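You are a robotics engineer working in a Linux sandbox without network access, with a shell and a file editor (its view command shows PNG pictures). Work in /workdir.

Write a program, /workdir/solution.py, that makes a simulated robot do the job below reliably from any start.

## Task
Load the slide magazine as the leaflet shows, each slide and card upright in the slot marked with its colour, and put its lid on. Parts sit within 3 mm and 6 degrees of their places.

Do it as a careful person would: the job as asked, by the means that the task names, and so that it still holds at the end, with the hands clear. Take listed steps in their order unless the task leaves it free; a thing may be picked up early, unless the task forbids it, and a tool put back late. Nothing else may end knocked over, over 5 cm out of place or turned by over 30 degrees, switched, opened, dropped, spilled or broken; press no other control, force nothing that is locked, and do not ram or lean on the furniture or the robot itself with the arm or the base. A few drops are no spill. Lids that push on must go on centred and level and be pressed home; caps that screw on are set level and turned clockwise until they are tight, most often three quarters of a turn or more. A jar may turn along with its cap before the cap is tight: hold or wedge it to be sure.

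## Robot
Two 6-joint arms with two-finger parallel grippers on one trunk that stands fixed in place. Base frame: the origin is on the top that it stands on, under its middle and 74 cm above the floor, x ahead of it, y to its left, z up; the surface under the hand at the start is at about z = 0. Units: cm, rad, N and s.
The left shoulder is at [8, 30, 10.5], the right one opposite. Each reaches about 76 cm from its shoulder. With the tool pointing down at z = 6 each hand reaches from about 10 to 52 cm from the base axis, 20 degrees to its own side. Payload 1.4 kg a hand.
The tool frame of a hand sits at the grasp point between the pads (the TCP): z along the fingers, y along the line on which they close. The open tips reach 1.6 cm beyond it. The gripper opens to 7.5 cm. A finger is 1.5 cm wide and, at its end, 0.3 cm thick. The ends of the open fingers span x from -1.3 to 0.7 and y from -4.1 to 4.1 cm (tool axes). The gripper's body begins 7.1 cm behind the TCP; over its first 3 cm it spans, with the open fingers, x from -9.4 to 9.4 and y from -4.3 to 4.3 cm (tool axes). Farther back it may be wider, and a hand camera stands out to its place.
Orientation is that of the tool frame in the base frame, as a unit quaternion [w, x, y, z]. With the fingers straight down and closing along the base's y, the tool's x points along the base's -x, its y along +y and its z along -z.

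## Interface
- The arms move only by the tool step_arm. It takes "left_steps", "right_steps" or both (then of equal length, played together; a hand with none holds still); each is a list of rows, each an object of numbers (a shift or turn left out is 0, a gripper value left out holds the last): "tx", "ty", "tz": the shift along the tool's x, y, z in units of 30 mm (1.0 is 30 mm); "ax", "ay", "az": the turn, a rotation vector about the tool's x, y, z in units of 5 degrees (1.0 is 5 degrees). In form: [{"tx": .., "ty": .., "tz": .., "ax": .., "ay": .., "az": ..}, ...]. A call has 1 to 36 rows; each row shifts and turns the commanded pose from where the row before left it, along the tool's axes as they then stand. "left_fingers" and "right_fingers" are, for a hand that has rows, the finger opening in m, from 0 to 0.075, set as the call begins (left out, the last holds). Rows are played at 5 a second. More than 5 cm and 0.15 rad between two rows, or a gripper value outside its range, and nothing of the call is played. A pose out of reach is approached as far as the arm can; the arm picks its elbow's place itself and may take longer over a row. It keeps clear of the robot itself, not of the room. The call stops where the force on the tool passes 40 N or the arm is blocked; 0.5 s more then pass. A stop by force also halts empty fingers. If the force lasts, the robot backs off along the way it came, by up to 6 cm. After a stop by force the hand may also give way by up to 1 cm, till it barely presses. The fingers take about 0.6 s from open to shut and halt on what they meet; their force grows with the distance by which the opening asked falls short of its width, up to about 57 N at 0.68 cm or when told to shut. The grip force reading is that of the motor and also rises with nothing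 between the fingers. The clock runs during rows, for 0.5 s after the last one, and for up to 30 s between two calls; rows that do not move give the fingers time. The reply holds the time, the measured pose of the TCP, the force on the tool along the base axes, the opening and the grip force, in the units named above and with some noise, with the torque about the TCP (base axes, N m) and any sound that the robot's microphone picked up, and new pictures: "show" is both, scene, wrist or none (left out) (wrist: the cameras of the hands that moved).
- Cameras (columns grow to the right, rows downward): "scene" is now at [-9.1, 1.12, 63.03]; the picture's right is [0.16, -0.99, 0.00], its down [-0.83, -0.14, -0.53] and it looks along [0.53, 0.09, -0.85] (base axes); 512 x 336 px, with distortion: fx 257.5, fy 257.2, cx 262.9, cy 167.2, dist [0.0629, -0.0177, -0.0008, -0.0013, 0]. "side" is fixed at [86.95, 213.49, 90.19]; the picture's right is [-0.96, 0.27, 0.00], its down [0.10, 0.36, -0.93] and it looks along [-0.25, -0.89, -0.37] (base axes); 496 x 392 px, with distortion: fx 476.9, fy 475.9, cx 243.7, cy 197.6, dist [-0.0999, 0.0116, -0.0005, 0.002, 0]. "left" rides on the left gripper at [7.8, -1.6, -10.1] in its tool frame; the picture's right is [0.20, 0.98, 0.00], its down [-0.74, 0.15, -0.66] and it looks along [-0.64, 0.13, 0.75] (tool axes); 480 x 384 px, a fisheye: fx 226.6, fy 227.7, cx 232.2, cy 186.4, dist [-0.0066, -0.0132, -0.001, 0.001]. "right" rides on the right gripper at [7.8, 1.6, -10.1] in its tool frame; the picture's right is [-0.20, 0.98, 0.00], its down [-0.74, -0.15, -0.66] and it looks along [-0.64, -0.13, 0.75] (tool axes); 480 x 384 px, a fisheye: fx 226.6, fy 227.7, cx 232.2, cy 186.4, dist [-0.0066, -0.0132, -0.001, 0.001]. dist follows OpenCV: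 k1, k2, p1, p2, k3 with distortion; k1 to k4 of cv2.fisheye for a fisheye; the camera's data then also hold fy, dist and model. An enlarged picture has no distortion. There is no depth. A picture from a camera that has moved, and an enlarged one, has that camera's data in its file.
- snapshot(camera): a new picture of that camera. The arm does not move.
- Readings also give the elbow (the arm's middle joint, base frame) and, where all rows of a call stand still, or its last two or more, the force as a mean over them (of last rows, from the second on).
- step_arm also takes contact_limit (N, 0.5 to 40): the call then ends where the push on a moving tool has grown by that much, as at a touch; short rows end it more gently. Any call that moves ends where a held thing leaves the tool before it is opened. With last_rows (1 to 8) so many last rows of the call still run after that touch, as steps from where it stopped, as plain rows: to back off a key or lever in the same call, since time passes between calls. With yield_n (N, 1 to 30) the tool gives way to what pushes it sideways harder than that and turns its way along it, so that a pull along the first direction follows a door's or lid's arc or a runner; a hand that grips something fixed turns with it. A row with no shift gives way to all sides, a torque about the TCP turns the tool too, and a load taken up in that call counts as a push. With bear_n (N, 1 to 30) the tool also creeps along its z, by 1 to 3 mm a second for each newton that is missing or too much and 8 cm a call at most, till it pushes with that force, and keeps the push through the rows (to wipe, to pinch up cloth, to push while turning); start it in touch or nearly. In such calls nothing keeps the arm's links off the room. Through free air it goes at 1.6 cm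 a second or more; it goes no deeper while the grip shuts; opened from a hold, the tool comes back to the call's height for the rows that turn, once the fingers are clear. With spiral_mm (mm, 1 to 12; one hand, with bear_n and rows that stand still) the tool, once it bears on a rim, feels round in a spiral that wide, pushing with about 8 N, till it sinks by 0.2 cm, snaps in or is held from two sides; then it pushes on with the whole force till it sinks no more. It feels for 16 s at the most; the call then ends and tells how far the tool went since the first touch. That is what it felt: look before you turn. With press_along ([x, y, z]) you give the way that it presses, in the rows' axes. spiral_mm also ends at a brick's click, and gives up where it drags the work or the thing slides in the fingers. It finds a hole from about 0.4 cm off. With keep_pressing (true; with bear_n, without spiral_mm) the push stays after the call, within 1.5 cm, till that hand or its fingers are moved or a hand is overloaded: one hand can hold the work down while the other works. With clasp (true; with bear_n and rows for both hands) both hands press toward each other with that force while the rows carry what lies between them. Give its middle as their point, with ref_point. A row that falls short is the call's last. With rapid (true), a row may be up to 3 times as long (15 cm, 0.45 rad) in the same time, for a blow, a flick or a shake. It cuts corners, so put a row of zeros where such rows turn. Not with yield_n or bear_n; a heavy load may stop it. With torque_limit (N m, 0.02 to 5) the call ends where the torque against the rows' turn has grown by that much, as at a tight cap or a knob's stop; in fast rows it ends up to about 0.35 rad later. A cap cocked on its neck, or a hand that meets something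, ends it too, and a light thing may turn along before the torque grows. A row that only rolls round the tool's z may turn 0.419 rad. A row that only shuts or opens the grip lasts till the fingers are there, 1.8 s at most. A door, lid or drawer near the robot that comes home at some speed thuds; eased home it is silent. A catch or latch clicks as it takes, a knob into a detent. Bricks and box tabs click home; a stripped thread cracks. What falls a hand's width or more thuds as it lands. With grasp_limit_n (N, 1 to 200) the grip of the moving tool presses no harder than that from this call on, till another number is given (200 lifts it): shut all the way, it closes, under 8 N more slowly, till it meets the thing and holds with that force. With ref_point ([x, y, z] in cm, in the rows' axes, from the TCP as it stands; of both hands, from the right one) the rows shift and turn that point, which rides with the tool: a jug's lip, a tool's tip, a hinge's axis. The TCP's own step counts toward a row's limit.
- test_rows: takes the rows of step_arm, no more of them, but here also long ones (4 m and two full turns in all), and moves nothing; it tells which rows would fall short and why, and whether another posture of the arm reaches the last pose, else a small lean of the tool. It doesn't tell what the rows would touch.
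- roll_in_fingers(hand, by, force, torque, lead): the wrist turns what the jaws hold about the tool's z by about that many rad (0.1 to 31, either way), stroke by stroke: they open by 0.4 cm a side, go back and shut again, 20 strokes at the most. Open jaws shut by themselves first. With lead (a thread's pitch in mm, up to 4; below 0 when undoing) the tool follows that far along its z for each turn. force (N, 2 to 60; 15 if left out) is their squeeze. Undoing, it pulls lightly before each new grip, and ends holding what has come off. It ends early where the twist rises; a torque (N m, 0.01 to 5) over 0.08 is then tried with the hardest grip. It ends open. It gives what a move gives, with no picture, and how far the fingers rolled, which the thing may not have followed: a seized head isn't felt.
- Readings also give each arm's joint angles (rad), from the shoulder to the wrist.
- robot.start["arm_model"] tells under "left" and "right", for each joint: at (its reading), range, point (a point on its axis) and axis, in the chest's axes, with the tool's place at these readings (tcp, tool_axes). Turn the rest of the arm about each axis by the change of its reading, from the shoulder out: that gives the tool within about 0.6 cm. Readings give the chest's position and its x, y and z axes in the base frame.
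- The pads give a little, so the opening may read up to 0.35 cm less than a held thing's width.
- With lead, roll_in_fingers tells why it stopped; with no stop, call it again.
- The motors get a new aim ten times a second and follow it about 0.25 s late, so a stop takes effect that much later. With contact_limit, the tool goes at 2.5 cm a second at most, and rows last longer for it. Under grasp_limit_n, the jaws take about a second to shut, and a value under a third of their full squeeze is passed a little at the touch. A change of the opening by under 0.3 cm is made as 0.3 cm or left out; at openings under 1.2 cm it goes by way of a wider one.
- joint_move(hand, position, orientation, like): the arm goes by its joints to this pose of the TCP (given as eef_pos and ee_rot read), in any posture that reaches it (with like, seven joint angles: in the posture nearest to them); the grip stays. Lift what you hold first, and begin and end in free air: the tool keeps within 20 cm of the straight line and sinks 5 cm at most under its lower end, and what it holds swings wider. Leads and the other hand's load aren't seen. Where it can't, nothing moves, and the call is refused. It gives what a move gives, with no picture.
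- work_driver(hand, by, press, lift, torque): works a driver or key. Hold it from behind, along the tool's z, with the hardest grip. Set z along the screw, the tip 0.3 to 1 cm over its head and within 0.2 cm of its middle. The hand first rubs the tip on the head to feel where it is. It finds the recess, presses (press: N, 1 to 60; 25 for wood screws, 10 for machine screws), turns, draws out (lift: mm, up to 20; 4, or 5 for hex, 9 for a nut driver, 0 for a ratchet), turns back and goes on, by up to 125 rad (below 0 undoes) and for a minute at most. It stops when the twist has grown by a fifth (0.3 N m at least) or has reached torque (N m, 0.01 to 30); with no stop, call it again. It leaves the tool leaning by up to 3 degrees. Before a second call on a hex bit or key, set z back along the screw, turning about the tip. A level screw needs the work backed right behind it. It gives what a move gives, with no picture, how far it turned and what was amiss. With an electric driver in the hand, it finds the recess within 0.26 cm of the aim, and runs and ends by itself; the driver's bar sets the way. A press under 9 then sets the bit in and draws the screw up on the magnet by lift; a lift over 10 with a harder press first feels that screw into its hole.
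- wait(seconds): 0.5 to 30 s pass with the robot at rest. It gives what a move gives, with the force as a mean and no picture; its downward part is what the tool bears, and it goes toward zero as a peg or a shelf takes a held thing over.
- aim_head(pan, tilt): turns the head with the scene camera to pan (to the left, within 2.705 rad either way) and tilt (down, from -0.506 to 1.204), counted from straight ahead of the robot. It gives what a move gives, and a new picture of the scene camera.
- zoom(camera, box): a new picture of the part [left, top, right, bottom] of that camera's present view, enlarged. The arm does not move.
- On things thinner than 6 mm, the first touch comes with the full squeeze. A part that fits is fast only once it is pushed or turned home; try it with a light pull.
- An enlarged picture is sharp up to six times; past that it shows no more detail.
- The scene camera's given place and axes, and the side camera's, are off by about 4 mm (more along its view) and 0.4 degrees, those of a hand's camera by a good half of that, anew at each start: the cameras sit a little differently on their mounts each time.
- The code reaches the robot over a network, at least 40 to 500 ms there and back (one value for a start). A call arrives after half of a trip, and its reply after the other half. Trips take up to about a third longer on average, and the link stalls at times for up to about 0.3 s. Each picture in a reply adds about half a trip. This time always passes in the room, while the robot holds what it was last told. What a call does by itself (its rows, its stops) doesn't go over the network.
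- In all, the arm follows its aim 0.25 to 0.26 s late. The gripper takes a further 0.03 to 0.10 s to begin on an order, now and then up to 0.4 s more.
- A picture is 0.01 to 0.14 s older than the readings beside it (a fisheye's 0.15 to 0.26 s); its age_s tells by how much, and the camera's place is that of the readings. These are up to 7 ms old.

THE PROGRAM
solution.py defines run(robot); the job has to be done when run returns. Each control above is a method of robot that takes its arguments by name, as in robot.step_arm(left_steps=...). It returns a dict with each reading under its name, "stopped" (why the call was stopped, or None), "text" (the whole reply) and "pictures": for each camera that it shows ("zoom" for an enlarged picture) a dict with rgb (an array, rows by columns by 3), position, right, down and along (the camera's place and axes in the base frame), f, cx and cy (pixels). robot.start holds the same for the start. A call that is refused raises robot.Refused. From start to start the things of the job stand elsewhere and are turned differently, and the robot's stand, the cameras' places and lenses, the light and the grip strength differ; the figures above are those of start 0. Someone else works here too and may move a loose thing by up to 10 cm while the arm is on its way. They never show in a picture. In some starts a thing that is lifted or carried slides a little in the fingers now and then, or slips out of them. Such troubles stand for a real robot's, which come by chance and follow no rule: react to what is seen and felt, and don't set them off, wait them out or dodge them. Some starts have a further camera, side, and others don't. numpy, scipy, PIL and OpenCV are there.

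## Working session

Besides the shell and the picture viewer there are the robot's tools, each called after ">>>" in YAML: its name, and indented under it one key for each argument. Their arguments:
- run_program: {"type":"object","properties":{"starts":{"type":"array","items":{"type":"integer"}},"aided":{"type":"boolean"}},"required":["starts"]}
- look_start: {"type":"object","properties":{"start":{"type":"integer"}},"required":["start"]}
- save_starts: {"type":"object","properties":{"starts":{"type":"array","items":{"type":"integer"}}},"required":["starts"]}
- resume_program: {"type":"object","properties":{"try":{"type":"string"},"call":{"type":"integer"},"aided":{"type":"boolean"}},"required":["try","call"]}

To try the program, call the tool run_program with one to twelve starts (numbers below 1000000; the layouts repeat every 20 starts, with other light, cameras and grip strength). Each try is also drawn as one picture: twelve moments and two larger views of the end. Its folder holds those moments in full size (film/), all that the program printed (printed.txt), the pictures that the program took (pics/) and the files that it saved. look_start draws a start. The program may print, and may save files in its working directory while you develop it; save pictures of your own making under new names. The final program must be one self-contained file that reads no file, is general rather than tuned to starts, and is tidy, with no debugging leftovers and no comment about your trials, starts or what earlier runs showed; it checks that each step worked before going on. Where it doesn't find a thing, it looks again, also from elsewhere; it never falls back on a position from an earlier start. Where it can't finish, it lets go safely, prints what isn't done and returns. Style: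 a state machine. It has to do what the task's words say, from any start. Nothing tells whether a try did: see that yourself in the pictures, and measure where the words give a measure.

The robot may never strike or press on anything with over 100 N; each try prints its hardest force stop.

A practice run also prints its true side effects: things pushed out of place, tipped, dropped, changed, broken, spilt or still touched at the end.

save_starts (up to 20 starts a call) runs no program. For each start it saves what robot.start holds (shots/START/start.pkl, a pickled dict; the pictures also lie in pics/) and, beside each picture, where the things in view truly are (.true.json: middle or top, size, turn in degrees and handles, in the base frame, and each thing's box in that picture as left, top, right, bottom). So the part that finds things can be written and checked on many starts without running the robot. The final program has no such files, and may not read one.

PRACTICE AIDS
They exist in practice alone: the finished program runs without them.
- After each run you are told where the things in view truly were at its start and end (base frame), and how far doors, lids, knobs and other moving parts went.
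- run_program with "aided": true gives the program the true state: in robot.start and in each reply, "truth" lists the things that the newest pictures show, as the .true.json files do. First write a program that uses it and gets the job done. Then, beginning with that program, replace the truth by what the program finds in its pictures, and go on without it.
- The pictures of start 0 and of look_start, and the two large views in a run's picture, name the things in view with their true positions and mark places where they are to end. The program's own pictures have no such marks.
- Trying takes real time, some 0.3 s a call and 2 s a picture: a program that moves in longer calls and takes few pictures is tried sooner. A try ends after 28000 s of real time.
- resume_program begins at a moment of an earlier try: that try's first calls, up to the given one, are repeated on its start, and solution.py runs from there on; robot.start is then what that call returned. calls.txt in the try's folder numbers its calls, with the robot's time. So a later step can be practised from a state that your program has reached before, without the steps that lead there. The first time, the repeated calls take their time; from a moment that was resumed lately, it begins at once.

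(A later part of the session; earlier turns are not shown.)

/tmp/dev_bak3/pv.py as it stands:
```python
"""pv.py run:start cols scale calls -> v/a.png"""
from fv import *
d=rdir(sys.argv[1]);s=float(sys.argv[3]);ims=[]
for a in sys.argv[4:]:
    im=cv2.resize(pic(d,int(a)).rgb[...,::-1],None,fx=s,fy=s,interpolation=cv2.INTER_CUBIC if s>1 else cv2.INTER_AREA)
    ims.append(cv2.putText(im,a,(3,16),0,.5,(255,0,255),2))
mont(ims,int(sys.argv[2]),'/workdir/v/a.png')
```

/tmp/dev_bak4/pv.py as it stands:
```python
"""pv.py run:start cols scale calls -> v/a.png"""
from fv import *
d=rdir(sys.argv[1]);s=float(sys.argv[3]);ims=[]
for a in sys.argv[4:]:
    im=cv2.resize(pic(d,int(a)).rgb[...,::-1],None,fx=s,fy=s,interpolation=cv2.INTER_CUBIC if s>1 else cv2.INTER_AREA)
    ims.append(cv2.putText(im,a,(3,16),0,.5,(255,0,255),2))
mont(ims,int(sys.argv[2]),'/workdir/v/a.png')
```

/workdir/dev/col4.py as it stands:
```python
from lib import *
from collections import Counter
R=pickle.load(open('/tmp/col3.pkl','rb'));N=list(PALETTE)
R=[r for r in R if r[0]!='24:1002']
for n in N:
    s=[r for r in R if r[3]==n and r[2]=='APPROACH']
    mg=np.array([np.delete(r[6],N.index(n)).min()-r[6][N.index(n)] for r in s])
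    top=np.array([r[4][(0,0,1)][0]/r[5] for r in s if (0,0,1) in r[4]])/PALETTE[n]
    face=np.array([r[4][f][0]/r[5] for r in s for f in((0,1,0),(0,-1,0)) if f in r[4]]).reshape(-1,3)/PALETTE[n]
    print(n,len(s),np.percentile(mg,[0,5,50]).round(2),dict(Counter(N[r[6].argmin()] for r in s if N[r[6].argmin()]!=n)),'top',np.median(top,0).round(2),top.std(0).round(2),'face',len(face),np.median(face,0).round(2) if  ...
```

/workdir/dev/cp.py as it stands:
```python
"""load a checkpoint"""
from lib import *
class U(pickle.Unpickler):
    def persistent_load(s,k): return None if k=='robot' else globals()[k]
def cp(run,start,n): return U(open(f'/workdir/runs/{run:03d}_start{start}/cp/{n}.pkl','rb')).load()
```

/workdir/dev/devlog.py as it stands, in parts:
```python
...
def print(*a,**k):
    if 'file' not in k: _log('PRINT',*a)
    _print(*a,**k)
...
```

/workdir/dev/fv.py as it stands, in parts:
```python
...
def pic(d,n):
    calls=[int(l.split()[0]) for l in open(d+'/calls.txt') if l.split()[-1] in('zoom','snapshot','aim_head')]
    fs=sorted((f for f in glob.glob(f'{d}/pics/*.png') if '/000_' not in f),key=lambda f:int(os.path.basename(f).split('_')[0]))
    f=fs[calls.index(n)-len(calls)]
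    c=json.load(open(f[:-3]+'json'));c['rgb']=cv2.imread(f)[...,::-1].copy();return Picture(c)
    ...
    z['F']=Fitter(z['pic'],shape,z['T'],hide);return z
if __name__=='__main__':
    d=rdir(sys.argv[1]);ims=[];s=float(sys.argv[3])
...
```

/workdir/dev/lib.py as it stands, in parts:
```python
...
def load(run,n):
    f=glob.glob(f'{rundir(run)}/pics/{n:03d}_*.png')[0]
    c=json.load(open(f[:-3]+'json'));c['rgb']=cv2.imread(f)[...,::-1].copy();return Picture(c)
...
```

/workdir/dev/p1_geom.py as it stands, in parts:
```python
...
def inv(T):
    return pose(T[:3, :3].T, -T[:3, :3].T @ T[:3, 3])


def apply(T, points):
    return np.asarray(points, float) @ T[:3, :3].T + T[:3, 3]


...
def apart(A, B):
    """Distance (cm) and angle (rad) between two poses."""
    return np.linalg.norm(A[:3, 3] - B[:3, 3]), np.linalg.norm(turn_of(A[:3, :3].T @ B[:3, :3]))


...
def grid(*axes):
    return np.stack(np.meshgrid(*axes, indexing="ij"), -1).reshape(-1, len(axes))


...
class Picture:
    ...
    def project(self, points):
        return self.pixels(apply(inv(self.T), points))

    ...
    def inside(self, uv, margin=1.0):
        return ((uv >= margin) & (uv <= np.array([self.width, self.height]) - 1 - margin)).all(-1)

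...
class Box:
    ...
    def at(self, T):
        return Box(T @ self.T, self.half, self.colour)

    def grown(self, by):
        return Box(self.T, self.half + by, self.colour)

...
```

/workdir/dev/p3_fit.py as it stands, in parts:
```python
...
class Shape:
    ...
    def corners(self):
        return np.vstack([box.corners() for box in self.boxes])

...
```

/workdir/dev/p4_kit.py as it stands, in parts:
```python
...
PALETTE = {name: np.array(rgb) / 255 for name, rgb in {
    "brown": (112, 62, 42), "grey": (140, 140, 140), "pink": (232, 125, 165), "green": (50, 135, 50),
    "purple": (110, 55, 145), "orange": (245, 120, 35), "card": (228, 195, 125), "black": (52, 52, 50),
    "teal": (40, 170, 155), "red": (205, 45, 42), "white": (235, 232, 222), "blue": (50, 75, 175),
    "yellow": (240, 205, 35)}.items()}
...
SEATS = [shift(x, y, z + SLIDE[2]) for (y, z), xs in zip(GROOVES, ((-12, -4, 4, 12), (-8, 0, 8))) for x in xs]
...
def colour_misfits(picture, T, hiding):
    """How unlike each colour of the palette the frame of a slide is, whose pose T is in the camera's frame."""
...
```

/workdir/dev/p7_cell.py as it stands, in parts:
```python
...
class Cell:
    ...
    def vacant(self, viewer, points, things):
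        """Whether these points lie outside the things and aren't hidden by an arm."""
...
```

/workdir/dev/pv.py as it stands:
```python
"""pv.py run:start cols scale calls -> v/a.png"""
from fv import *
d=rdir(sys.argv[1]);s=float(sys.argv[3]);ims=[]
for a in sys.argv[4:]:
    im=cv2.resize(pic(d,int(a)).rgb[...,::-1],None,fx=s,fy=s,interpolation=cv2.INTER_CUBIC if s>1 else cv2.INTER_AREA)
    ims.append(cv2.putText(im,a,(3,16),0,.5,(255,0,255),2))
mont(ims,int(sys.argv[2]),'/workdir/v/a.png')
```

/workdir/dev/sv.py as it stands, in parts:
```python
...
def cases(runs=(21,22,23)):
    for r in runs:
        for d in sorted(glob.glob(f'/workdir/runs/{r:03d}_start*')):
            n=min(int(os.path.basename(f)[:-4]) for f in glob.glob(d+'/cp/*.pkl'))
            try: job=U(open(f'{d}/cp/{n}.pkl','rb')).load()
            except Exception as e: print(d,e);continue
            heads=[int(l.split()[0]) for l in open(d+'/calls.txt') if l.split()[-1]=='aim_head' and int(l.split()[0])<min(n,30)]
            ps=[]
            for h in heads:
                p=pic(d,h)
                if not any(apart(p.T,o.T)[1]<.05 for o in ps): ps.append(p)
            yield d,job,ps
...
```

View /workdir/v/a.png

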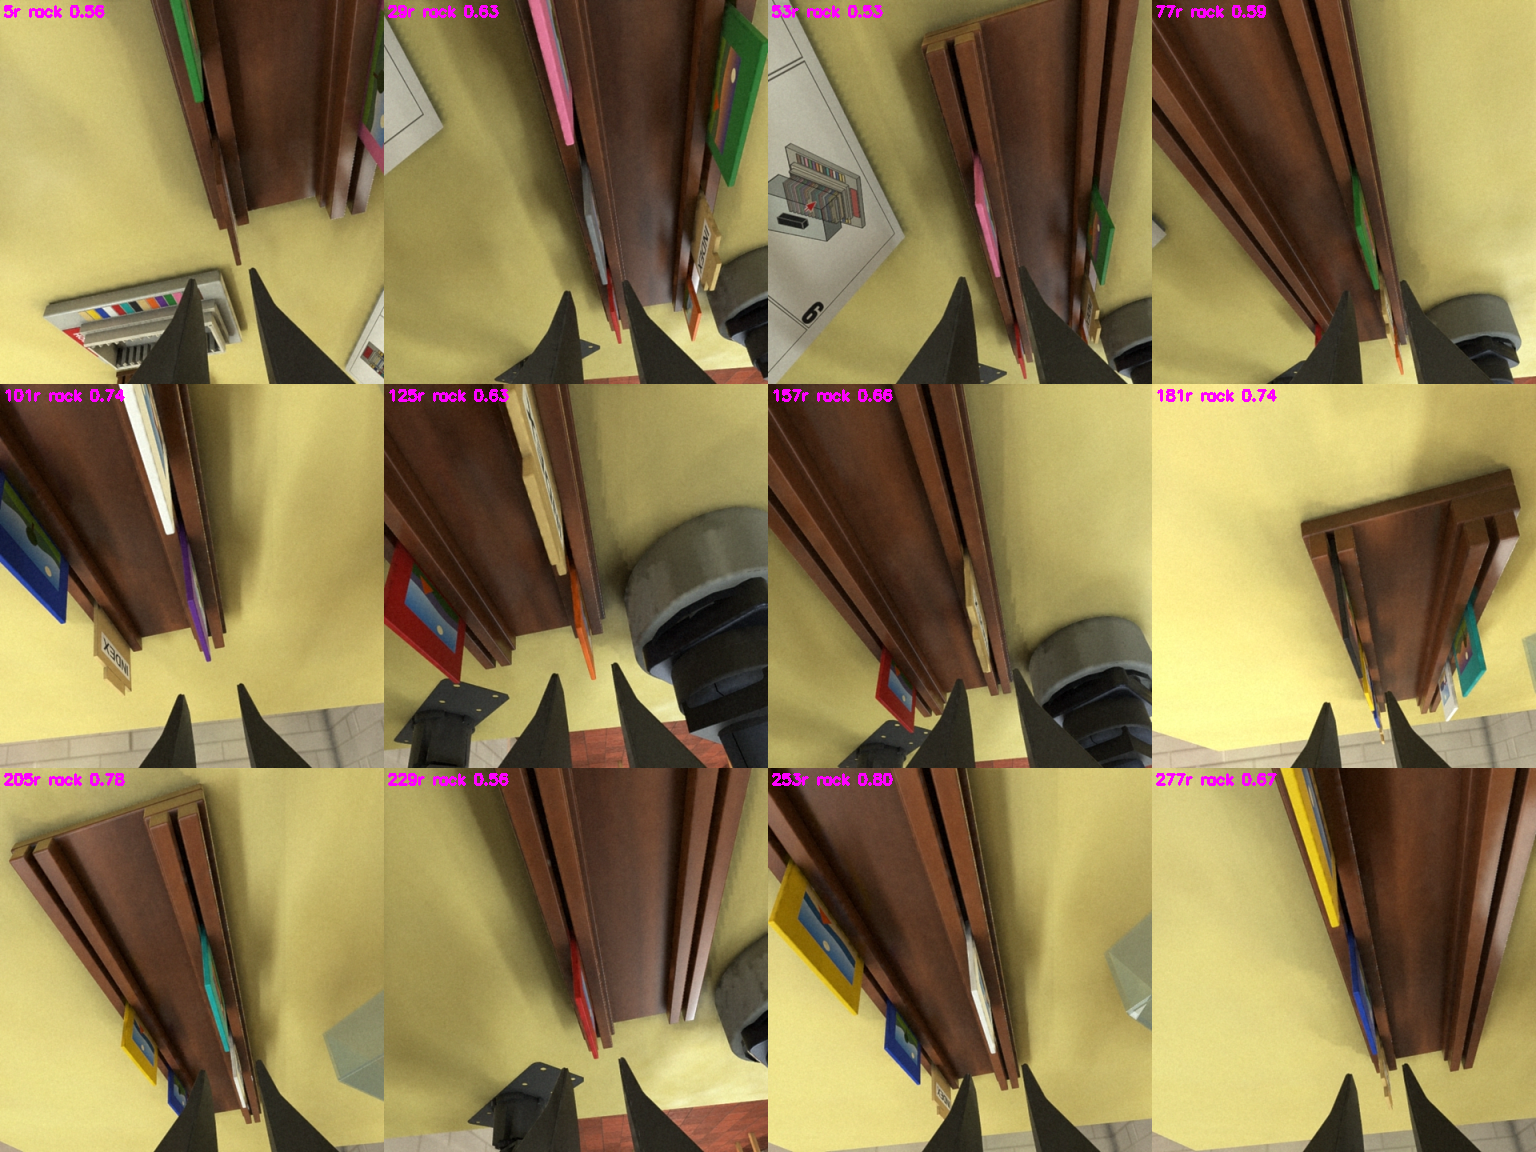

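```bash
cd /workdir/dev; sed -i "s/r\[2\]=='APPROACH'/r[2]==sys.argv[1]/" col4.py; python3 col4.py GRASP | cut -c1-110; cat > col5.py <<'EOF'
"""the head's close-ups of the racks in the recorded surveys"""
from fv import *
from cp import U
import reach
def survey_cases():
    for d in sorted(glob.glob('/workdir/runs/02[234]_start*')):
        n=min(int(os.path.basename(f)[:-4]) for f in glob.glob(d+'/cp/*.pkl'))
        try: job=U(open(f'{d}/cp/{n}.pkl','rb')).load()
        except Exception as e: print(d,e);continue
        zs=[int(l.split()[0]) for l in open(d+'/calls.txt') if l.split()[-1]=='zoom' and int(l.split()[0])<=n]
        racks=[t for t in job.things if t.name=='rack'];out=[]
        for r in racks:
            best=None
            for z in zs:
                p=pic(d,z);uv=p.project(apply(r.T,r.shape.corners()))
                if p.inside(uv,-15).all() and (best is None or p.f[0]>best.f[0]): best=p
            out.append((r,best))
        yield d,job,out
if __name__=='__main__':
    C=[(d,job,o) for d,job,o in survey_cases()]
    ims=[]
    for d,job,o in C:
        M=[];names=[];hid=[]
        if any(p is None for r,p in o): print(d,'none');continue
        for r,p in o:
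            T=inv(p.T)@r.T;hiding=[b.at(T).grown(-.03) for b in r.shape.boxes]
            job.head.wide.T=p.T
            for s in SEATS:
                M.append(colour_misfits(p,T@s,hiding));names.append([k.name for k in job.parts if k.holder is r and apart(k.base,s)[0]<.1][0])
                hid.append(1-job.vacant(job.head,apply(r.T@s,grid([-2.2,0,2.2],[0],[0,2.5])),[]).mean())
        M=np.array(M);cost=M[:,[list(PALETTE).index(n) for n in names]];gain=cost+cost.T-np.diag(cost)-np.diag(cost)[:,None]
        gain[np.equal.outer(names,names)]=9;i,j=np.unravel_index(gain.argmin(),gain.shape)
        print(d.split('/')[-1],f'swap margin {gain.min():.2f}',names[i],names[j],'worst own',names[np.diag(cost).argmax()],np.diag(cost).max().round(2),'hidden',{n:round(h,1) for n,h in zip(names,hid) if h})
EOF
python3 col5.py
```

```text
brown 34 [-0.16 -0.12  0.01] {'black': 8, 'card': 2, 'grey': 2} top [0.57 0.69 0.61] [0.25 0.49 0.64] face 34 
grey 34 [-0.3  -0.29 -0.04] {'black': 17, 'white': 1, 'brown': 1} top [0.68 0.7  0.62] [0.27 0.28 0.25] face 3
pink 34 [-0.31 -0.29 -0.  ] {'black': 4, 'brown': 13, 'card': 1, 'white': 1} top [0.63 0.68 0.58] [0.25 0.29 0
green 34 [-0.29 -0.27 -0.06] {'black': 18, 'card': 2, 'brown': 1, 'grey': 3} top [0.95 0.54 0.82] [0.71 0.22 0
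purple 36 [-0.28 -0.25 -0.1 ] {'black': 25, 'brown': 1} top [0.54 0.63 0.41] [0.15 0.22 0.14] face 36 [1.08 1.
orange 34 [-0.43 -0.4  -0.13] {'brown': 22, 'card': 7, 'black': 1} top [0.57 0.69 1.43] [0.2  0.29 0.81] face 
card 67 [-0.32 -0.29 -0.18] {'brown': 43, 'black': 9} top [0.4  0.38 0.32] [0.19 0.2  0.19] face 66 [0.58 0.54
black 34 [-0.1   0.    0.02] {'brown': 16, 'grey': 1} top [1.2  1.1  0.87] [0.54 0.53 0.47] face 34 [1.7  1.47
teal 34 [-0.01  0.06  0.16] {'green': 1} top [0.64 0.62 0.59] [0.22 0.13 0.13] face 34 [1.9  0.7  0.53]
red 35 [-0.36 -0.29 -0.09] {'brown': 27, 'black': 1, 'card': 2} top [0.63 0.98 0.88] [0.21 0.86 0.75] face 35 
white 34 [-0.22 -0.1  -0.01] {'grey': 16, 'card': 4} top [0.68 0.67 0.54] [0.09 0.09 0.1 ] face 34 [0.77 0.73 
blue 36 [-0.36 -0.2  -0.06] {'black': 21} top [0.55 0.5  0.4 ] [0.14 0.1  0.11] face 36 [1.69 1.08 0.46]
yellow 34 [-0.01  0.05  0.15] {'brown': 1} top [0.52 0.48 0.39] [0.14 0.14 0.11] face 34 [0.67 0.63 1.09]
022_start0 swap margin 0.26 white grey worst own pink 0.19 hidden {}
022_start1 swap margin 0.24 white grey worst own pink 0.18 hidden {}
022_start13 swap margin 0.30 grey white worst own pink 0.15 hidden {}
022_start3 swap margin 0.19 grey white worst own blue 0.2 hidden {}
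022_start5 swap margin 0.36 white grey worst own purple 0.19 hidden {}
022_start9 swap margin 0.29 grey white worst own blue 0.22 hidden {}
023_start106 swap margin -0.01 red card worst own red 0.58 hidden {}
023_start207 swap margin 0.30 orange red worst own purple 0.21 hidden {}
023_start25 swap margin 0.23 grey purple worst own purple 0.26 hidden {}
023_start310 swap margin 0.19 grey white worst own pink 0.22 hidden {}
023_start411 swap margin 0.23 white grey worst own blue 0.21 hidden {}
023_start512 swap margin 0.18 grey white worst own pink 0.25 hidden {}
023_start614 swap margin 0.23 grey black worst own pink 0.23 hidden {}
023_start715 swap margin 0.29 white grey worst own pink 0.19 hidden {}
023_start816 swap margin 0.26 brown black worst own pink 0.18 hidden {}
023_start918 swap margin 0.25 grey black worst own pink 0.2 hidden {}
024_start1002 swap margin 0.07 orange card worst own orange 0.39 hidden {'card': np.float64(0.8), 'green': np.float64(0.3), 'brown': np.float64(1.0)}
024_start1104 swap margin 0.27 card brown worst own purple 0.23 hidden {}
024_start1208 swap margin 0.22 grey white worst own pink 0.25 hidden {}
024_start1317 swap margin 0.15 card white worst own teal 0.26 hidden {}
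024_start1427 swap margin 0.33 white grey worst own purple 0.16 hidden {}
024_start1510 swap margin 0.21 grey black worst own pink 0.15 hidden {}
024_start1615 swap margin 0.22 white grey worst own pink 0.27 hidden {}
024_start1700 swap margin 0.25 grey white worst own pink 0.23 hidden {}
```

```bash
cd /workdir/dev; sed -n 1,24p /workdir/runs/024_start1002/calls.txt | tr '\n' ';'; echo; sed -n 1,24p /workdir/runs/023_start106/calls.txt | tr '\n' ';'; python3 pv.py 24:1002 3 1 9 12 13 14 15 16 17 18 19 2>&1 | tail -3
```

```text
1 1.6 s wait;2 1.9 s snapshot;3 3.9 s wait;4 4.2 s snapshot;5 5.4 s joint_move;6 9.6 s step_arm;7 10.6 s joint_move;8 14.7 s step_arm;9 16.4 s aim_head;10 17.8 s aim_head;11 19.2 s zoom;12 20.9 s aim_head;13 23.3 s zoom;14 25.7 s aim_head;15 28.9 s zoom;16 32.1 s aim_head;17 37.0 s aim_head;18 37.4 s zoom;19 41.3 s aim_head;20 42.7 s zoom;21 49.1 s step_arm;22 49.3 s zoom;23 52.9 s step_arm;24 53.2 s zoom;
1 1.6 s wait;2 1.7 s snapshot;3 3.5 s wait;4 3.6 s snapshot;5 4.5 s joint_move;6 9.2 s step_arm;7 10.0 s joint_move;8 14.0 s step_arm;9 15.1 s aim_head;10 16.3 s aim_head;11 18.7 s aim_head;12 18.9 s zoom;13 20.6 s aim_head;14 22.5 s zoom;15 24.4 s aim_head;16 27.1 s zoom;17 29.9 s aim_head;18 32.2 s zoom;19 35.1 s aim_head;20 36.2 s zoom;21 41.0 s step_arm;22 41.1 s zoom;23 44.2 s step_arm;24 44.4 s zoom;
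```

```bash
cd /workdir/dev; python3 pv.py 24:1002 2 1.4 14 15 17 18
```

```text
(no output)
```

View /workdir/v/a.png

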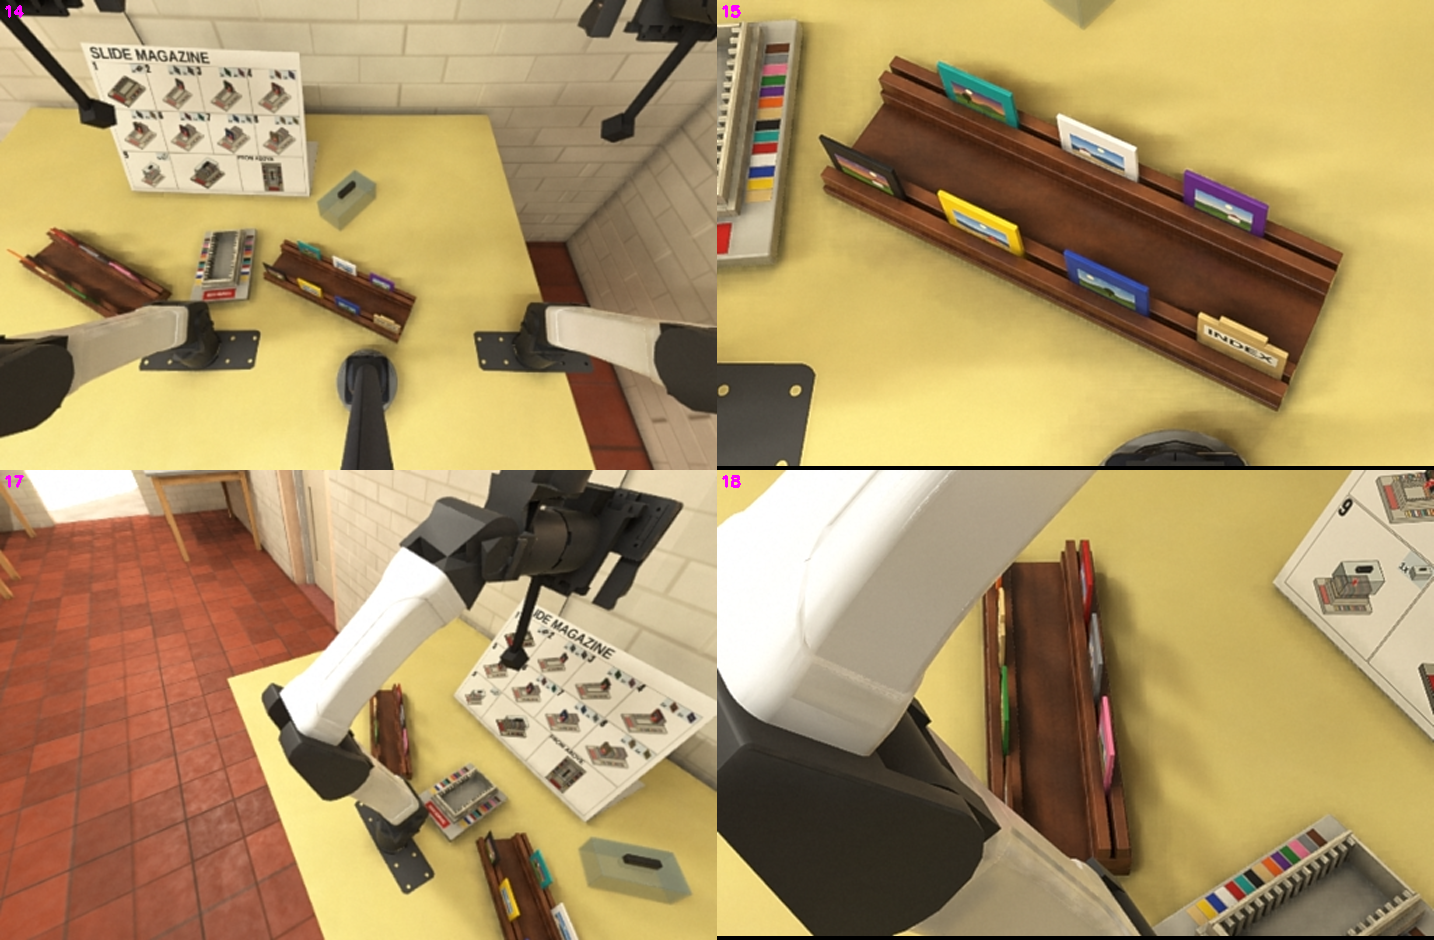

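```bash
cd /workdir/dev; cat slips.py | head -30; python3 sm.py 24 | cut -c1-1500; python3 sm.py 23 | cut -c1-900
```

```text
import sys,glob,re,numpy as np
for r in sys.argv[1:]:
  for d in sorted(glob.glob(f'/workdir/runs/{int(r):03d}_start*')):
    state='';out=[];rows=[];first=False
    for l in open(d+'/log.txt'):
        m=re.match(r'\[(\d+) (\d+)s\] (.*)',l)
        if not m: continue
        t=m[3];w=t.split()[0]
        if w.isupper() and w not in('PRINT',): state=w
        f=re.match(r'\s+#(\d+) (W| ) (\w+)\s+s=(\S+) c=(\S+) n=(\S+) d=\[(.*?)\].*x2=(\S+)',t)
        if not f or f[3] in('rack','magazine') or state not in('GRASP','CARRY','ALIGN','SET_DOWN'): continue
        s,c,dv=float(f[4]),float(f[5]),np.array([float(x) for x in f[7].split()])
        if f[2]=='W':
            v=dv if s+c>prev[0]+prev[1]+.07 and s>prev[0] else prev[2]
            if state!='GRASP' and (abs(v[[0,2]]).max()>.12 or abs(v[4])>2) or state=='GRASP' and (abs(v[[0,2]]).max()>.3 or abs(v[4])>3): out.append(f'#{f[1]} {state[:3]} {f[3][:4]} {v[[0,2,4]].round(1).tolist()}')
        prev=(s,c,dv)
    print(d.split('/')[-1],'; '.join(out))
024_start1002 |24:l-bro i |51:l-gre i |78:l-pin i i |117:l-gre i i |154:l-pur i |178:l-ora i |203:l-car i {ins #188 car 0.57>0.75 [0.2, -0.6, 0.2, 1.1, -0.9, -0.1]} <228 PRINT Trouble: the card stands beside its seat> recover |235:l-car {gra #204 car 0.53>0.58 [-0.0, 0.6, 0.1, 8.9, 0.0, -0.0]} i {#217 car 0.34} {ali #218 car 0.34>0.47 [-0.0, -0.0, 0.0, 3.9, 0.0, 0.0]} i {#221 car 0.24} {ins #222 car 0.24>0.52 [0.0, 0.5, -0.3, 6.1, 0.0, 0.0]} i {#229 car 0.11} {ins #230 car 0.11>0.74 [-0.0, -1.1, -0.3, -13.4, 0.1, 0.1]} i <305 PRINT Trouble: the card doesn't go in> recover {#241 mag 0.05} {sea #242 mag 0.05>0.06 [-1.9, 1.3, 0.0, -0.0, 0.0, 1.1]} <322 REFUSED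 step_arm row 1 steps farther than a row can; nothing moved> <322 PRINT Trouble: row 1 steps farther than a row can; nothing moved> recover {#243 mag 0.06} {sea #244 mag 0.06>0.12 [-1.4, -0.4, 0.0, 0.0, 0.0, -2.8]} <347 REFUSED zoom the op, or a key or number that it needs> <347 PRINT Trouble: the op, or a key or number that it needs> recover <347 REFUSED step_arm row 1 steps farther than a row can; nothing moved> <347 PRINT Trouble: row 1 steps farther than a row can; nothing moved> recover <347 REFUSED step_arm row 1 steps farther than a row can; nothing moved> <347 PRINT Trouble: row 1 steps farther than a row can; nothing moved> recover <347 REFUSED step_arm row 1 steps farther than a row can; nothing moved> <347 PRINT Trouble: row 1 steps farther than a row can; nothing moved> recover <347 REFUSED step_arm row 1 steps 
024_start1104 |24:r-bro i |50:r-gre i |78:r-pin {gra #57 rac low 0.44} i |102:r-gre i |128:r-pur i |151:r-ora i i |187:r-car i |214:r-bla i |237:r-tea i |262:r-red i |287:r-whi i |312:r-blu i |336:r-yel i |359:r-car i |382:r-lid {gra #352 lid 0.68>0.72 [0.0, 0.4, 0.1, 0.0, -0.1, 0.5]} i {ins #364 lid 0.61>0.38 [0.0, -0.3, -0.9, -3.1, 0.1, -0.0]} i <429 PRINT The magazine is loaded and its lid is on.> <429 END cpu 206.76502709500002>
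024_start1208 |24:l-bro |26:l-bro i |48:l-gre i |72:l-pin i |96:l-gre i i |129:l-pur i |153:l-ora i |175:l-car i |199:l-bla i |221:l-tea i |245:l-red i |270:l-whi i i i i |324:l-blu i |349:l-yel i |375:l-car {gra #356 rac low 0.26} i |398:l-lid <406 STOPPED step_arm stopped in row 6 (left hand): the held thing left the tool; the commanded> <406 PRINT Trouble: the left arm was stopped: stopped in row 6 (left hand): the held thing left> recover {#386 lid 0.22} {sea #387 lid low 0.22} |415:l-lid i <452 PRINT The magazine is loaded and its lid is on.> <452 END cpu 222.227370344>
024_start1317 |24:r-bro |26:r-bro i |48:r-gre i |73:r-pin i |96:r-gre i |118:r-pur |120:r-pur set_down i |160:r-ora i |183:r-car {#168 car 0.34} <187 PRINT Trouble: the card isn't where it was> recover |193:r-car <195 PRINT Trouble: the card isn't where it was> recover |200:r-car <204 PRINT Trouble: the card isn't where it was> recover |210:r-car {#204 car 0.26} <212 PRINT Trouble: the card isn't where it was> recover |217:r-car i |241:r-bla i |266:r-tea i |290:r-red i |313:r-whi i {ins #326 whi 0.82>0.92 [0.0, -1.2, -0.1, -24.4, -0.0, 0.0]} i {#333 whi 0.27} i i |382:r-blu set_down i |421:r-yel i |445:r-car set_down i |489:r-lid set_down |508:r-lid i <538 PRINT The magazine is loaded and its lid is on.> <538 END cpu 271.30857782000004>
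024_start1427 |23:r-bro i |48:r-gre i i i |94:r-pin i |117:r-gre i |140:r-pur i |163:r-ora {car #150 ora 0.52>0.83 [-0.1, -0.0, -0.4, -0.0, 3.5, 0.0]} i |186:r-car i |208:r-bla i |233:r-tea i |260:r-red {car #246 red 0.49>0.74 [0.0, -0.0, -0.3, 0.1, 5.1, -0.1]} i |284:r-whi i |310:r-blu i |334:r-yel i |358:r-car i |381:r-lid i <416 PRINT The magazine is loaded and its lid is on.> <416 END cpu 205.18800963400003>
024_start1510 |24:l-bro i |52:l-gre i |78:l-pin i |103:l-gre i |131:l-pur i |159:l-ora i |186:l-car i i |223:l-bla i |249:l-tea i |273:l-red i |300:l-whi i |329:l-blu i |353:l-yel i |379:l-car {gra #329 rac 0.69>0.44 [-0.2, 0.8, -0.0, -0.1, 0.0, 4.0]} i |407:l-lid {car #356 lid 0.76>0.63 [0.2, 0.0, -0.3, 0.1, 0.7, 0.0]} i {ins #370 lid 0.77>0.47 [0.1, -0.1, -0.3, 0.1, -2.2, 0.0]} <441 PRINT The magazine is loaded and its lid is on.> <441 END cpu 198.128959837>
024_start1615 |24:l-bro i |48:l-gre i |71:l-pin i |95:l-gre i |118:l-pur |120:l-pur {gra #111 pur 0.64>0.78 [-0.3, 0.0, 0.2, 0.0, 0.8, -0.1]} i |143:l-ora i |165:l-car {gra #156 rac low 0.44} {#158 car 0.25} {gra #159 car 0.25>0.75 [-0.5, 0.0, 0.5, 0.0, 1.1, -0.2]} i |188:l-bla i |210:l-tea i |233:l-red i |255:l-whi i |277:l-blu {gra #276 rac low 0.41} i |302:l-yel i |325:l-car i |347:l-lid i (END [-0.0, 0.03, -0.25, 1.51, 0.08, -0.15]) <379 PRINT The magazine is loaded and its lid is on.> <379 END cpu 202.227742483>
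024_start1700 |23:l-bro i |46:l-gre i |69:l-pin i |93:l-gre i i i |137:l-pur i |163:l-ora i |187:l-car i |213:l-bla {gra #193 rac low 0.44} i |238:l-tea i |263:l-red i |288:l-whi i |315:l-blu i |339:l-yel i |364:l-car i |392:l-lid {ali #368 lid 0.63>0.56 [-0.1, -0.0, -0.3, -0.1, -2.2, -0.1]} i {ins #378 lid low 0.38} (END [0.0, 0.02, -0.3, 0.29, -0.37, 0.18]) <428 PRINT The magazine is loaded and its lid is on.> <428 END cpu 204.430953112>
023_start106 |24:l-bro i |49:l-gre i |76:l-pin i i |110:l-gre i |135:l-pur |137:l-pur i i i |182:l-ora i |206:l-car i i i i |259:l-bla i |282:l-tea i |306:l-red i |328:l-whi i i |362:l-blu i |386:l-yel i |411:l-car i |434:l-lid {#402 lid 0.24} {gra #403 lid 0.24>0.59 [-0.9, -0.4, 0.2, -0.1, 0.0, -1.6]} <438 PRINT Trouble: the lid has moved> recover |444:l-lid i <482 PRINT The magazine is loaded and its lid is on.> <482 END cpu 224.152984948>
023_start207 <62 PRINT Trouble: the lid isn't in sight> recover <116 PRINT Trouble: the lid isn't in sight> recover |151:r-bro i i |192:r-gre i i i i <241 PRINT Trouble: the grey slide doesn't go in> recover i i |273:r-pin i |300:r-gre i |325:r-pur i |350:r-ora i i |381:r-car i |405:r-bla i |428:r-tea i |455:r-red i |479:r-whi i |502:r-blu i |527:r-yel i |555:r-car i |580:r-lid i i <626 PRINT The magazine is loaded and its lid is on.> <626 END cpu 298.978573801>
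023_start25 |23:r-bro i |48:r-gre i |74:r-pin i |101:r-gre i |126:r-pur i |154:r-ora i |178:r-car i |203:r-bla i |230:r-tea i |256:r-red i |282:r-whi i |308:r-blu i |336:r-yel i |361:r-car i |385:r-lid i <419 PRINT The magazine is loaded and its lid is on.> <419 END cpu 195.283997708>
023_start310 |24:l-bro i |50:l-gre i |77:l-pin {app #54 rac low 0.38} i |100:l-gre i |124:l-pur i |149:l-ora {gra #129 rac low 0.33} i |176:l-car {car #158 car 0.44>0.74 [-0.1, -0.0, -0.8, -0.1, -3.1, 0.1]} i |200:l-bla i |226:l-tea i |250:l-red {gra #225 rac 0.76>0.66 [0.1, -0.9, -0.1, -0.1, -0.2, -1.4]} <257 PRINT Trouble: the fingers missed the red slide> recover |264:l-red {gra #239 rac 0.77>0.63 [0.1, -0.9, -0.1, -0.1, -0.2, -1.4]} i {ins #252 red 0.63>0.83 [-0.0, -0.2, 0.0, -5.2, 0.1, 0.0]} i <298 PRINT Trouble: the magazine isn't where it was> recover i <317 PRINT Trouble: the magazine isn't where it was> recover i |340:l-whi i |365:l-blu i |390:l-yel i |415:l-car {gra #383 rac 0.66>0.42 [-0.1, 0.8, -0.0, -0.0, -0.0, 3.2]} i |443:l-lid {car #410 lid 0.78>0.68 [0.2, -0.0, -0.3, 0.0, 0.6, 0.0]} i {ins #424 lid 0.42>0.48 [0.2, -0.0, -0.1, -0.3, -4.3, 0.1]} <477 PRINT The magazine is 
023_start411 |24:l-bro i |49:l-gre i |75:l-pin i |101:l-gre i |126:l-pur i i i |169:l-ora i |193:l-car i i i |235:l-bla i |259:l-tea i |284:l-red i |310:l-whi i |335:l-blu i |361:l-yel i |389:l-car i |416:l-lid i {ins #388 lid low 0.42} <450 PRINT The magazine is loaded and its lid is on.> <450 END cpu 206.248909107>
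023_start512 |24:l-bro i i |57:l-gre i |81:l-pin i |106:l-gre i |130:l-pur i |154:l-ora i |177:l-car {gra #164 car 0.58>0.71 [-0.3, 0.0, 0.2, -0.0, -1.3, -0.1]} i |201:l-bla i |225:l-tea i |249:l-red i |274:l-whi i |297:l-blu i i |332:l-yel i |357:l-car i |381:l-lid {#367 lid 0.3} {ali #368 lid 0.30>0.62 [0.0, 0.1, -0.4, -0.0, 0.1, -0.0]} i <413 PRINT The magazine is loaded and its lid is on.> <413 END cpu 199.958433426>
023_start614 |24:l-bro i |48:l-gre i i (END [0.05, -0.03, -0.24, -0.16, -1.02, -0.08]) |80:l-pin i |102:l-gre i |127:l-pur i i |159:l-ora i i |193:l-car i |218:l-bla i |242:l-tea i |268:l-red i i |301:l-whi i i |337:l-blu i |361:l-yel i |384:l-car {gra #361 rac 0.59>0.19 [3.2, -1.1, -0.0, 0.0, 0.0, -0.1]} i |410:l-lid i (END [-0.01, 0.04, -0.33, 0.12, -0.37, 0.27]) <445 PRINT The magazine is loaded and its lid is on.> <445 END cpu 211.79772261>
023_start715 |24:l-bro i |48:l-gre i |74:l-pin i |103:l-gre i |126:l-pur |128:l-pur {gra #111 pur 0.57>0.77 [-0.4, 0.0, 0.3, 0.1, 1.0, -0.1]} i |152:l-ora i i |191:l-car {gra #167 car 0.38>0.69 [-0.7, 0.0, 0.5, 0.1, 1.6, -0.2]} i i i |238:l-bla i |262:l-tea i |285:l-red i |312:l-whi i |340:l-blu {#299 rac 0.34} {gra #300 rac low 0.34} <344 PRINT Trouble: the blue slide isn't where it was> recover |350:l-blu {app #310 rac 0.35>0.40 [0.7, 0.3, 0.0, 0.0, -0.1, -1.9]} {#312 rac 0.26} {gra #313 rac low 0.29} <354 PRINT Trouble: the blue slide isn't where it was> recover |360:l-blu i |382:l-yel i |407:l-car {gra #374 rac low 0.39} i |431:l-lid i (END [0.01, 0.03, -0.22, 1.11, 0.24, -0.05]) <461 PRINT The magazine is loaded and its lid is on.> <461 END cpu 222.43629571099999>
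023_start816 |24:l-bro i |46:l-gre i |74:l-pin i |97:l-gre i |122:l-pur i |147:l-ora i |170:l-car i |192:l-bla i |216:l-tea i |240:l-red i |271:l-whi i |298:l-blu i |322:l-yel i |345:l-car {gra #321 rac low 0.44} i |369:l-lid i <404 PRINT The magazine is loaded and its lid is on.> <404 END cpu 191.647473641>
023_start918 |28:l-bro i |51:l-gre i |75:l-pin i |97:l-gre i |120:l-pur i |142:l-ora i |164:l-car {gra #156 car 0.65>0.76 [0.5, -0.0, 0.0, 0.1, 1.1, -0.0]} i i |197:l-bla i |221:l-tea i i |253:l-red i |277:l-whi i |299:l-blu i i i |344:l-yel i i |383:l-car {gra #364 car 0.54>0.69 [-0.5, 0.0, 0.3, -0.0, -0.9, -0.1]} i |407:l-lid i <440 PRINT The magazine is loaded and its lid is on.> <440 END cpu 214.46937490899998>
```

```bash
cd /workdir/dev; python3 slips.py 21 22 23 24 | cut -c1-400; sed -n '/^\[398 /,/^\[415 /p' /workdir/runs/024_start1208/log.txt | cut -c1-260
```

```text
021_start13 #123 CAR purp [-0.0, -0.3, -0.6]; #178 CAR card [0.0, -0.2, -0.5]
021_start17 #167 GRA card [0.6, -0.1, 0.2]; #205 ALI blac [-0.0, -0.8, -0.0]; #221 ALI blac [-0.0, -1.0, -0.0]; #309 CAR whit [-0.0, -0.1, -0.0]; #313 ALI whit [-0.0, 0.2, -0.0]
021_start2 #346 GRA lid [0.1, -0.4, -0.3]
021_start4 
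021_start9 #14 CAR brow [-0.1, -0.3, 2.9]; #38 CAR grey [-1.0, -0.1, -2.6]; #58 ALI grey [-0.3, 0.3, 1.2]; #66 ALI grey [-0.4, 0.3, 1.9]; #82 CAR grey [-0.2, -0.3, 0.7]; #86 ALI grey [-0.4, -0.2, 1.3]; #94 ALI grey [-0.4, -0.1, 1.5]; #102 ALI grey [-0.1, 0.2, 0.3]; #126 CAR grey [-0.1, 0.2, 0.3]; #146 ALI grey [-0.2, 0.3, 0.7]; #170 CAR grey [-0.1, 0.2, 0.5]; #190 ALI grey [0.1, -0.2, -0.4]; #198 
022_start0 
022_start1 #158 CAR card [-0.2, -0.1, 0.7]
022_start13 #336 CAR card [-0.0, -0.6, 1.0]
022_start3 #348 CAR card [-0.2, 0.1, -1.6]
022_start5 #164 GRA card [0.6, 0.0, 1.0]
022_start9 #161 CAR oran [0.0, -0.1, 1.5]
023_start106 #403 GRA lid [-0.9, 0.2, 0.0]
023_start207 
023_start25 
023_start310 #62 CAR pink [-0.0, 0.2, 1.0]; #158 CAR card [-0.1, -0.8, -3.1]; #206 CAR teal [-0.0, -0.1, -1.0]
023_start411 
023_start512 #164 GRA card [-0.3, 0.2, -1.3]; #214 CAR teal [-0.1, -0.2, -1.1]; #286 CAR blue [-0.1, -0.2, -1.6]; #368 ALI lid [0.0, -0.4, 0.1]
023_start614 #42 ALI grey [0.0, 0.2, 0.5]
023_start715 #111 GRA purp [-0.4, 0.3, 1.0]; #167 GRA card [-0.7, 0.5, 1.6]; #261 ALI red [0.1, -0.2, -1.8]; #331 CAR blue [-0.1, -0.2, -0.0]
023_start816 #110 CAR purp [-0.0, -0.2, -1.4]
023_start918 #156 GRA card [0.5, 0.0, 1.1]; #364 GRA card [-0.5, 0.3, -0.9]
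024_start1002 
024_start1104 #146 ALI oran [0.1, 0.1, -0.4]
024_start1208 
024_start1317 #220 GRA card [0.3, -0.1, 0.2]
024_start1427 #14 CAR brow [-0.0, -0.3, -0.7]; #58 ALI grey [0.2, 0.0, -1.5]; #150 CAR oran [-0.1, -0.4, 3.5]; #246 CAR red [0.0, -0.3, 5.1]
024_start1510 
024_start1615 #111 GRA purp [-0.3, 0.2, 0.8]; #159 GRA card [-0.5, 0.5, 1.1]; #281 CAR blue [-0.1, 0.1, -0.4]
024_start1700 
[398 718s]   #374   card     s=0.73 c=0.69 n=26 d=[-0.04  0.02  0.01 -0.05 -0.09  0.2 ] sd=[0.07 0.06 0.05] x2=1
[398 718s]   #375 W card     s=0.77 c=0.69 n=26 d=[-0.05  0.02 -0.03  0.42 -0.54  0.17] sd=[0.17 0.21 0.6 ] x2=0
[398 718s] CHOOSE left card op=0.92 off=[-0.03  0.01  0.   -0.06 -0.09  0.18] DONE
[398 718s] APPROACH left lid op=0.92 grip=[  -0.     -0.97    7.54 -104.09  104.09   37.89] cost=0.64 q=[ 0.97  0.61  1.34  0.5   1.46 -0.13]
[398 718s]     route 0.0s len 1.79/1.73 floor [1.8 1.7] 1.7 things 2.1
[400 725s]   #376   lid      s=0.80 c=0.98 n=95 d=[-0.86 -0.01  0.07  0.18  0.03 -0.88] sd=[1.42 1.21 0.1 ] x2=1
[400 725s]   #377 W lid      s=0.80 c=0.98 n=95 d=[-0.86 -0.01  0.07  0.18  0.03 -0.88] sd=[1.86 1.71 0.1 ] x2=1
[401 728s] GRASP left lid op=4.03
[402 728s]   #378   lid      s=0.68 c=0.75 n=74 d=[-0.05  0.06  0.09  0.11  0.02  0.19] sd=[0.13 0.11 0.08] x2=2
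[402 728s]   #379 W lid      s=0.68 c=0.79 n=74 d=[-0.06  0.07  0.08  0.12  0.06  0.3 ] sd=[1.21 1.21 0.08] x2=1
[403 730s]     nudge [-0.34 -0.18 -0.13 -0.06 -0.01 -0.75] -> [-0.03 -0.16  0.09 -0.33 -0.52  0.47] [ 0 -4  2 -9 19 13] lag [ -3  20   2   4 -10  -6] [ -2 -16   0  13  23   6] [2.2, -4.0, 1.2]
[404 731s]     nudge [-0.03 -0.16  0.09 -0.33 -0.52  0.47] -> [ 0.1  -0.08  0.06 -0.07 -0.83  0.93] [ 0  0  0  0 11  2] lag [ -2 -16   0  13  23   6] [-2 -9  0 28 18  3] [1.1, -2.0, 2.0]
[406 736s] STOPPED step_arm stopped in row 6 (left hand): the held thing left the tool; the commanded pose is now the measured one
[406 736s] PRINT Trouble: the left arm was stopped: stopped in row 6 (left hand): the held thing left the tool; the commanded pose is now the measured one
[406 736s] RECOVER left lid op=0.0 off=[ 25.33  19.62   2.49  -0.06   0.92 -17.8 ]
[408 738s]     route 0.0s len 1.47/1.47 floor [ 3.5 11.1] 2.2 things 0.1
[409 743s] SEARCH left lid op=1.8
[410 743s]   #380   magazine s=0.82 c=0.96 n=136 d=[ 0.92 -0.25 -0.16  0.05 -0.51  0.54] sd=[0.79 0.79 0.74] x2=3
[410 743s]   #381 W magazine s=0.82 c=0.96 n=136 d=[ 0.97 -0.3  -0.03 -0.21 -0.06  0.78] sd=[1.44 1.44 0.74] x2=1
[411 743s]   #382   rack     s=0.83 c=0.92 n=177 d=[-0.01 -0.3   0.09 -0.05  0.05  0.36] sd=[0.17 0.2  0.21] x2=2
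[411 743s]   #383 W rack     s=0.83 c=0.92 n=177 d=[ 0.02 -0.31  0.12 -0.02  0.04  0.36] sd=[1.21 1.22 0.21] x2=0
[412 743s]   #384   rack     s=0.79 c=0.92 n=193 d=[-0.06  0.06 -0.09  0.03 -0.06  0.11] sd=[0.18 0.38 0.15] x2=1
[412 743s]   #385 W rack     s=0.79 c=0.92 n=193 d=[-0.06  0.06 -0.09  0.03 -0.05  0.12] sd=[1.21 1.26 0.15] x2=1
[413 743s]   #386   lid      s=0.22 c=0.96 n=121 d=[ 3.03 -3.82 -0.04 -0.07 -0.02  1.73] sd=[1.24 1.2  0.11] x2=16
[413 743s]   #387 W lid      s=0.22 c=0.96 n=121 d=[ 3.03 -3.83 -0.02 -0.06 -0.02  1.73] sd=[1.73 1.7  0.11] x2=8
[415 749s] CHOOSE left lid op=1.8
```

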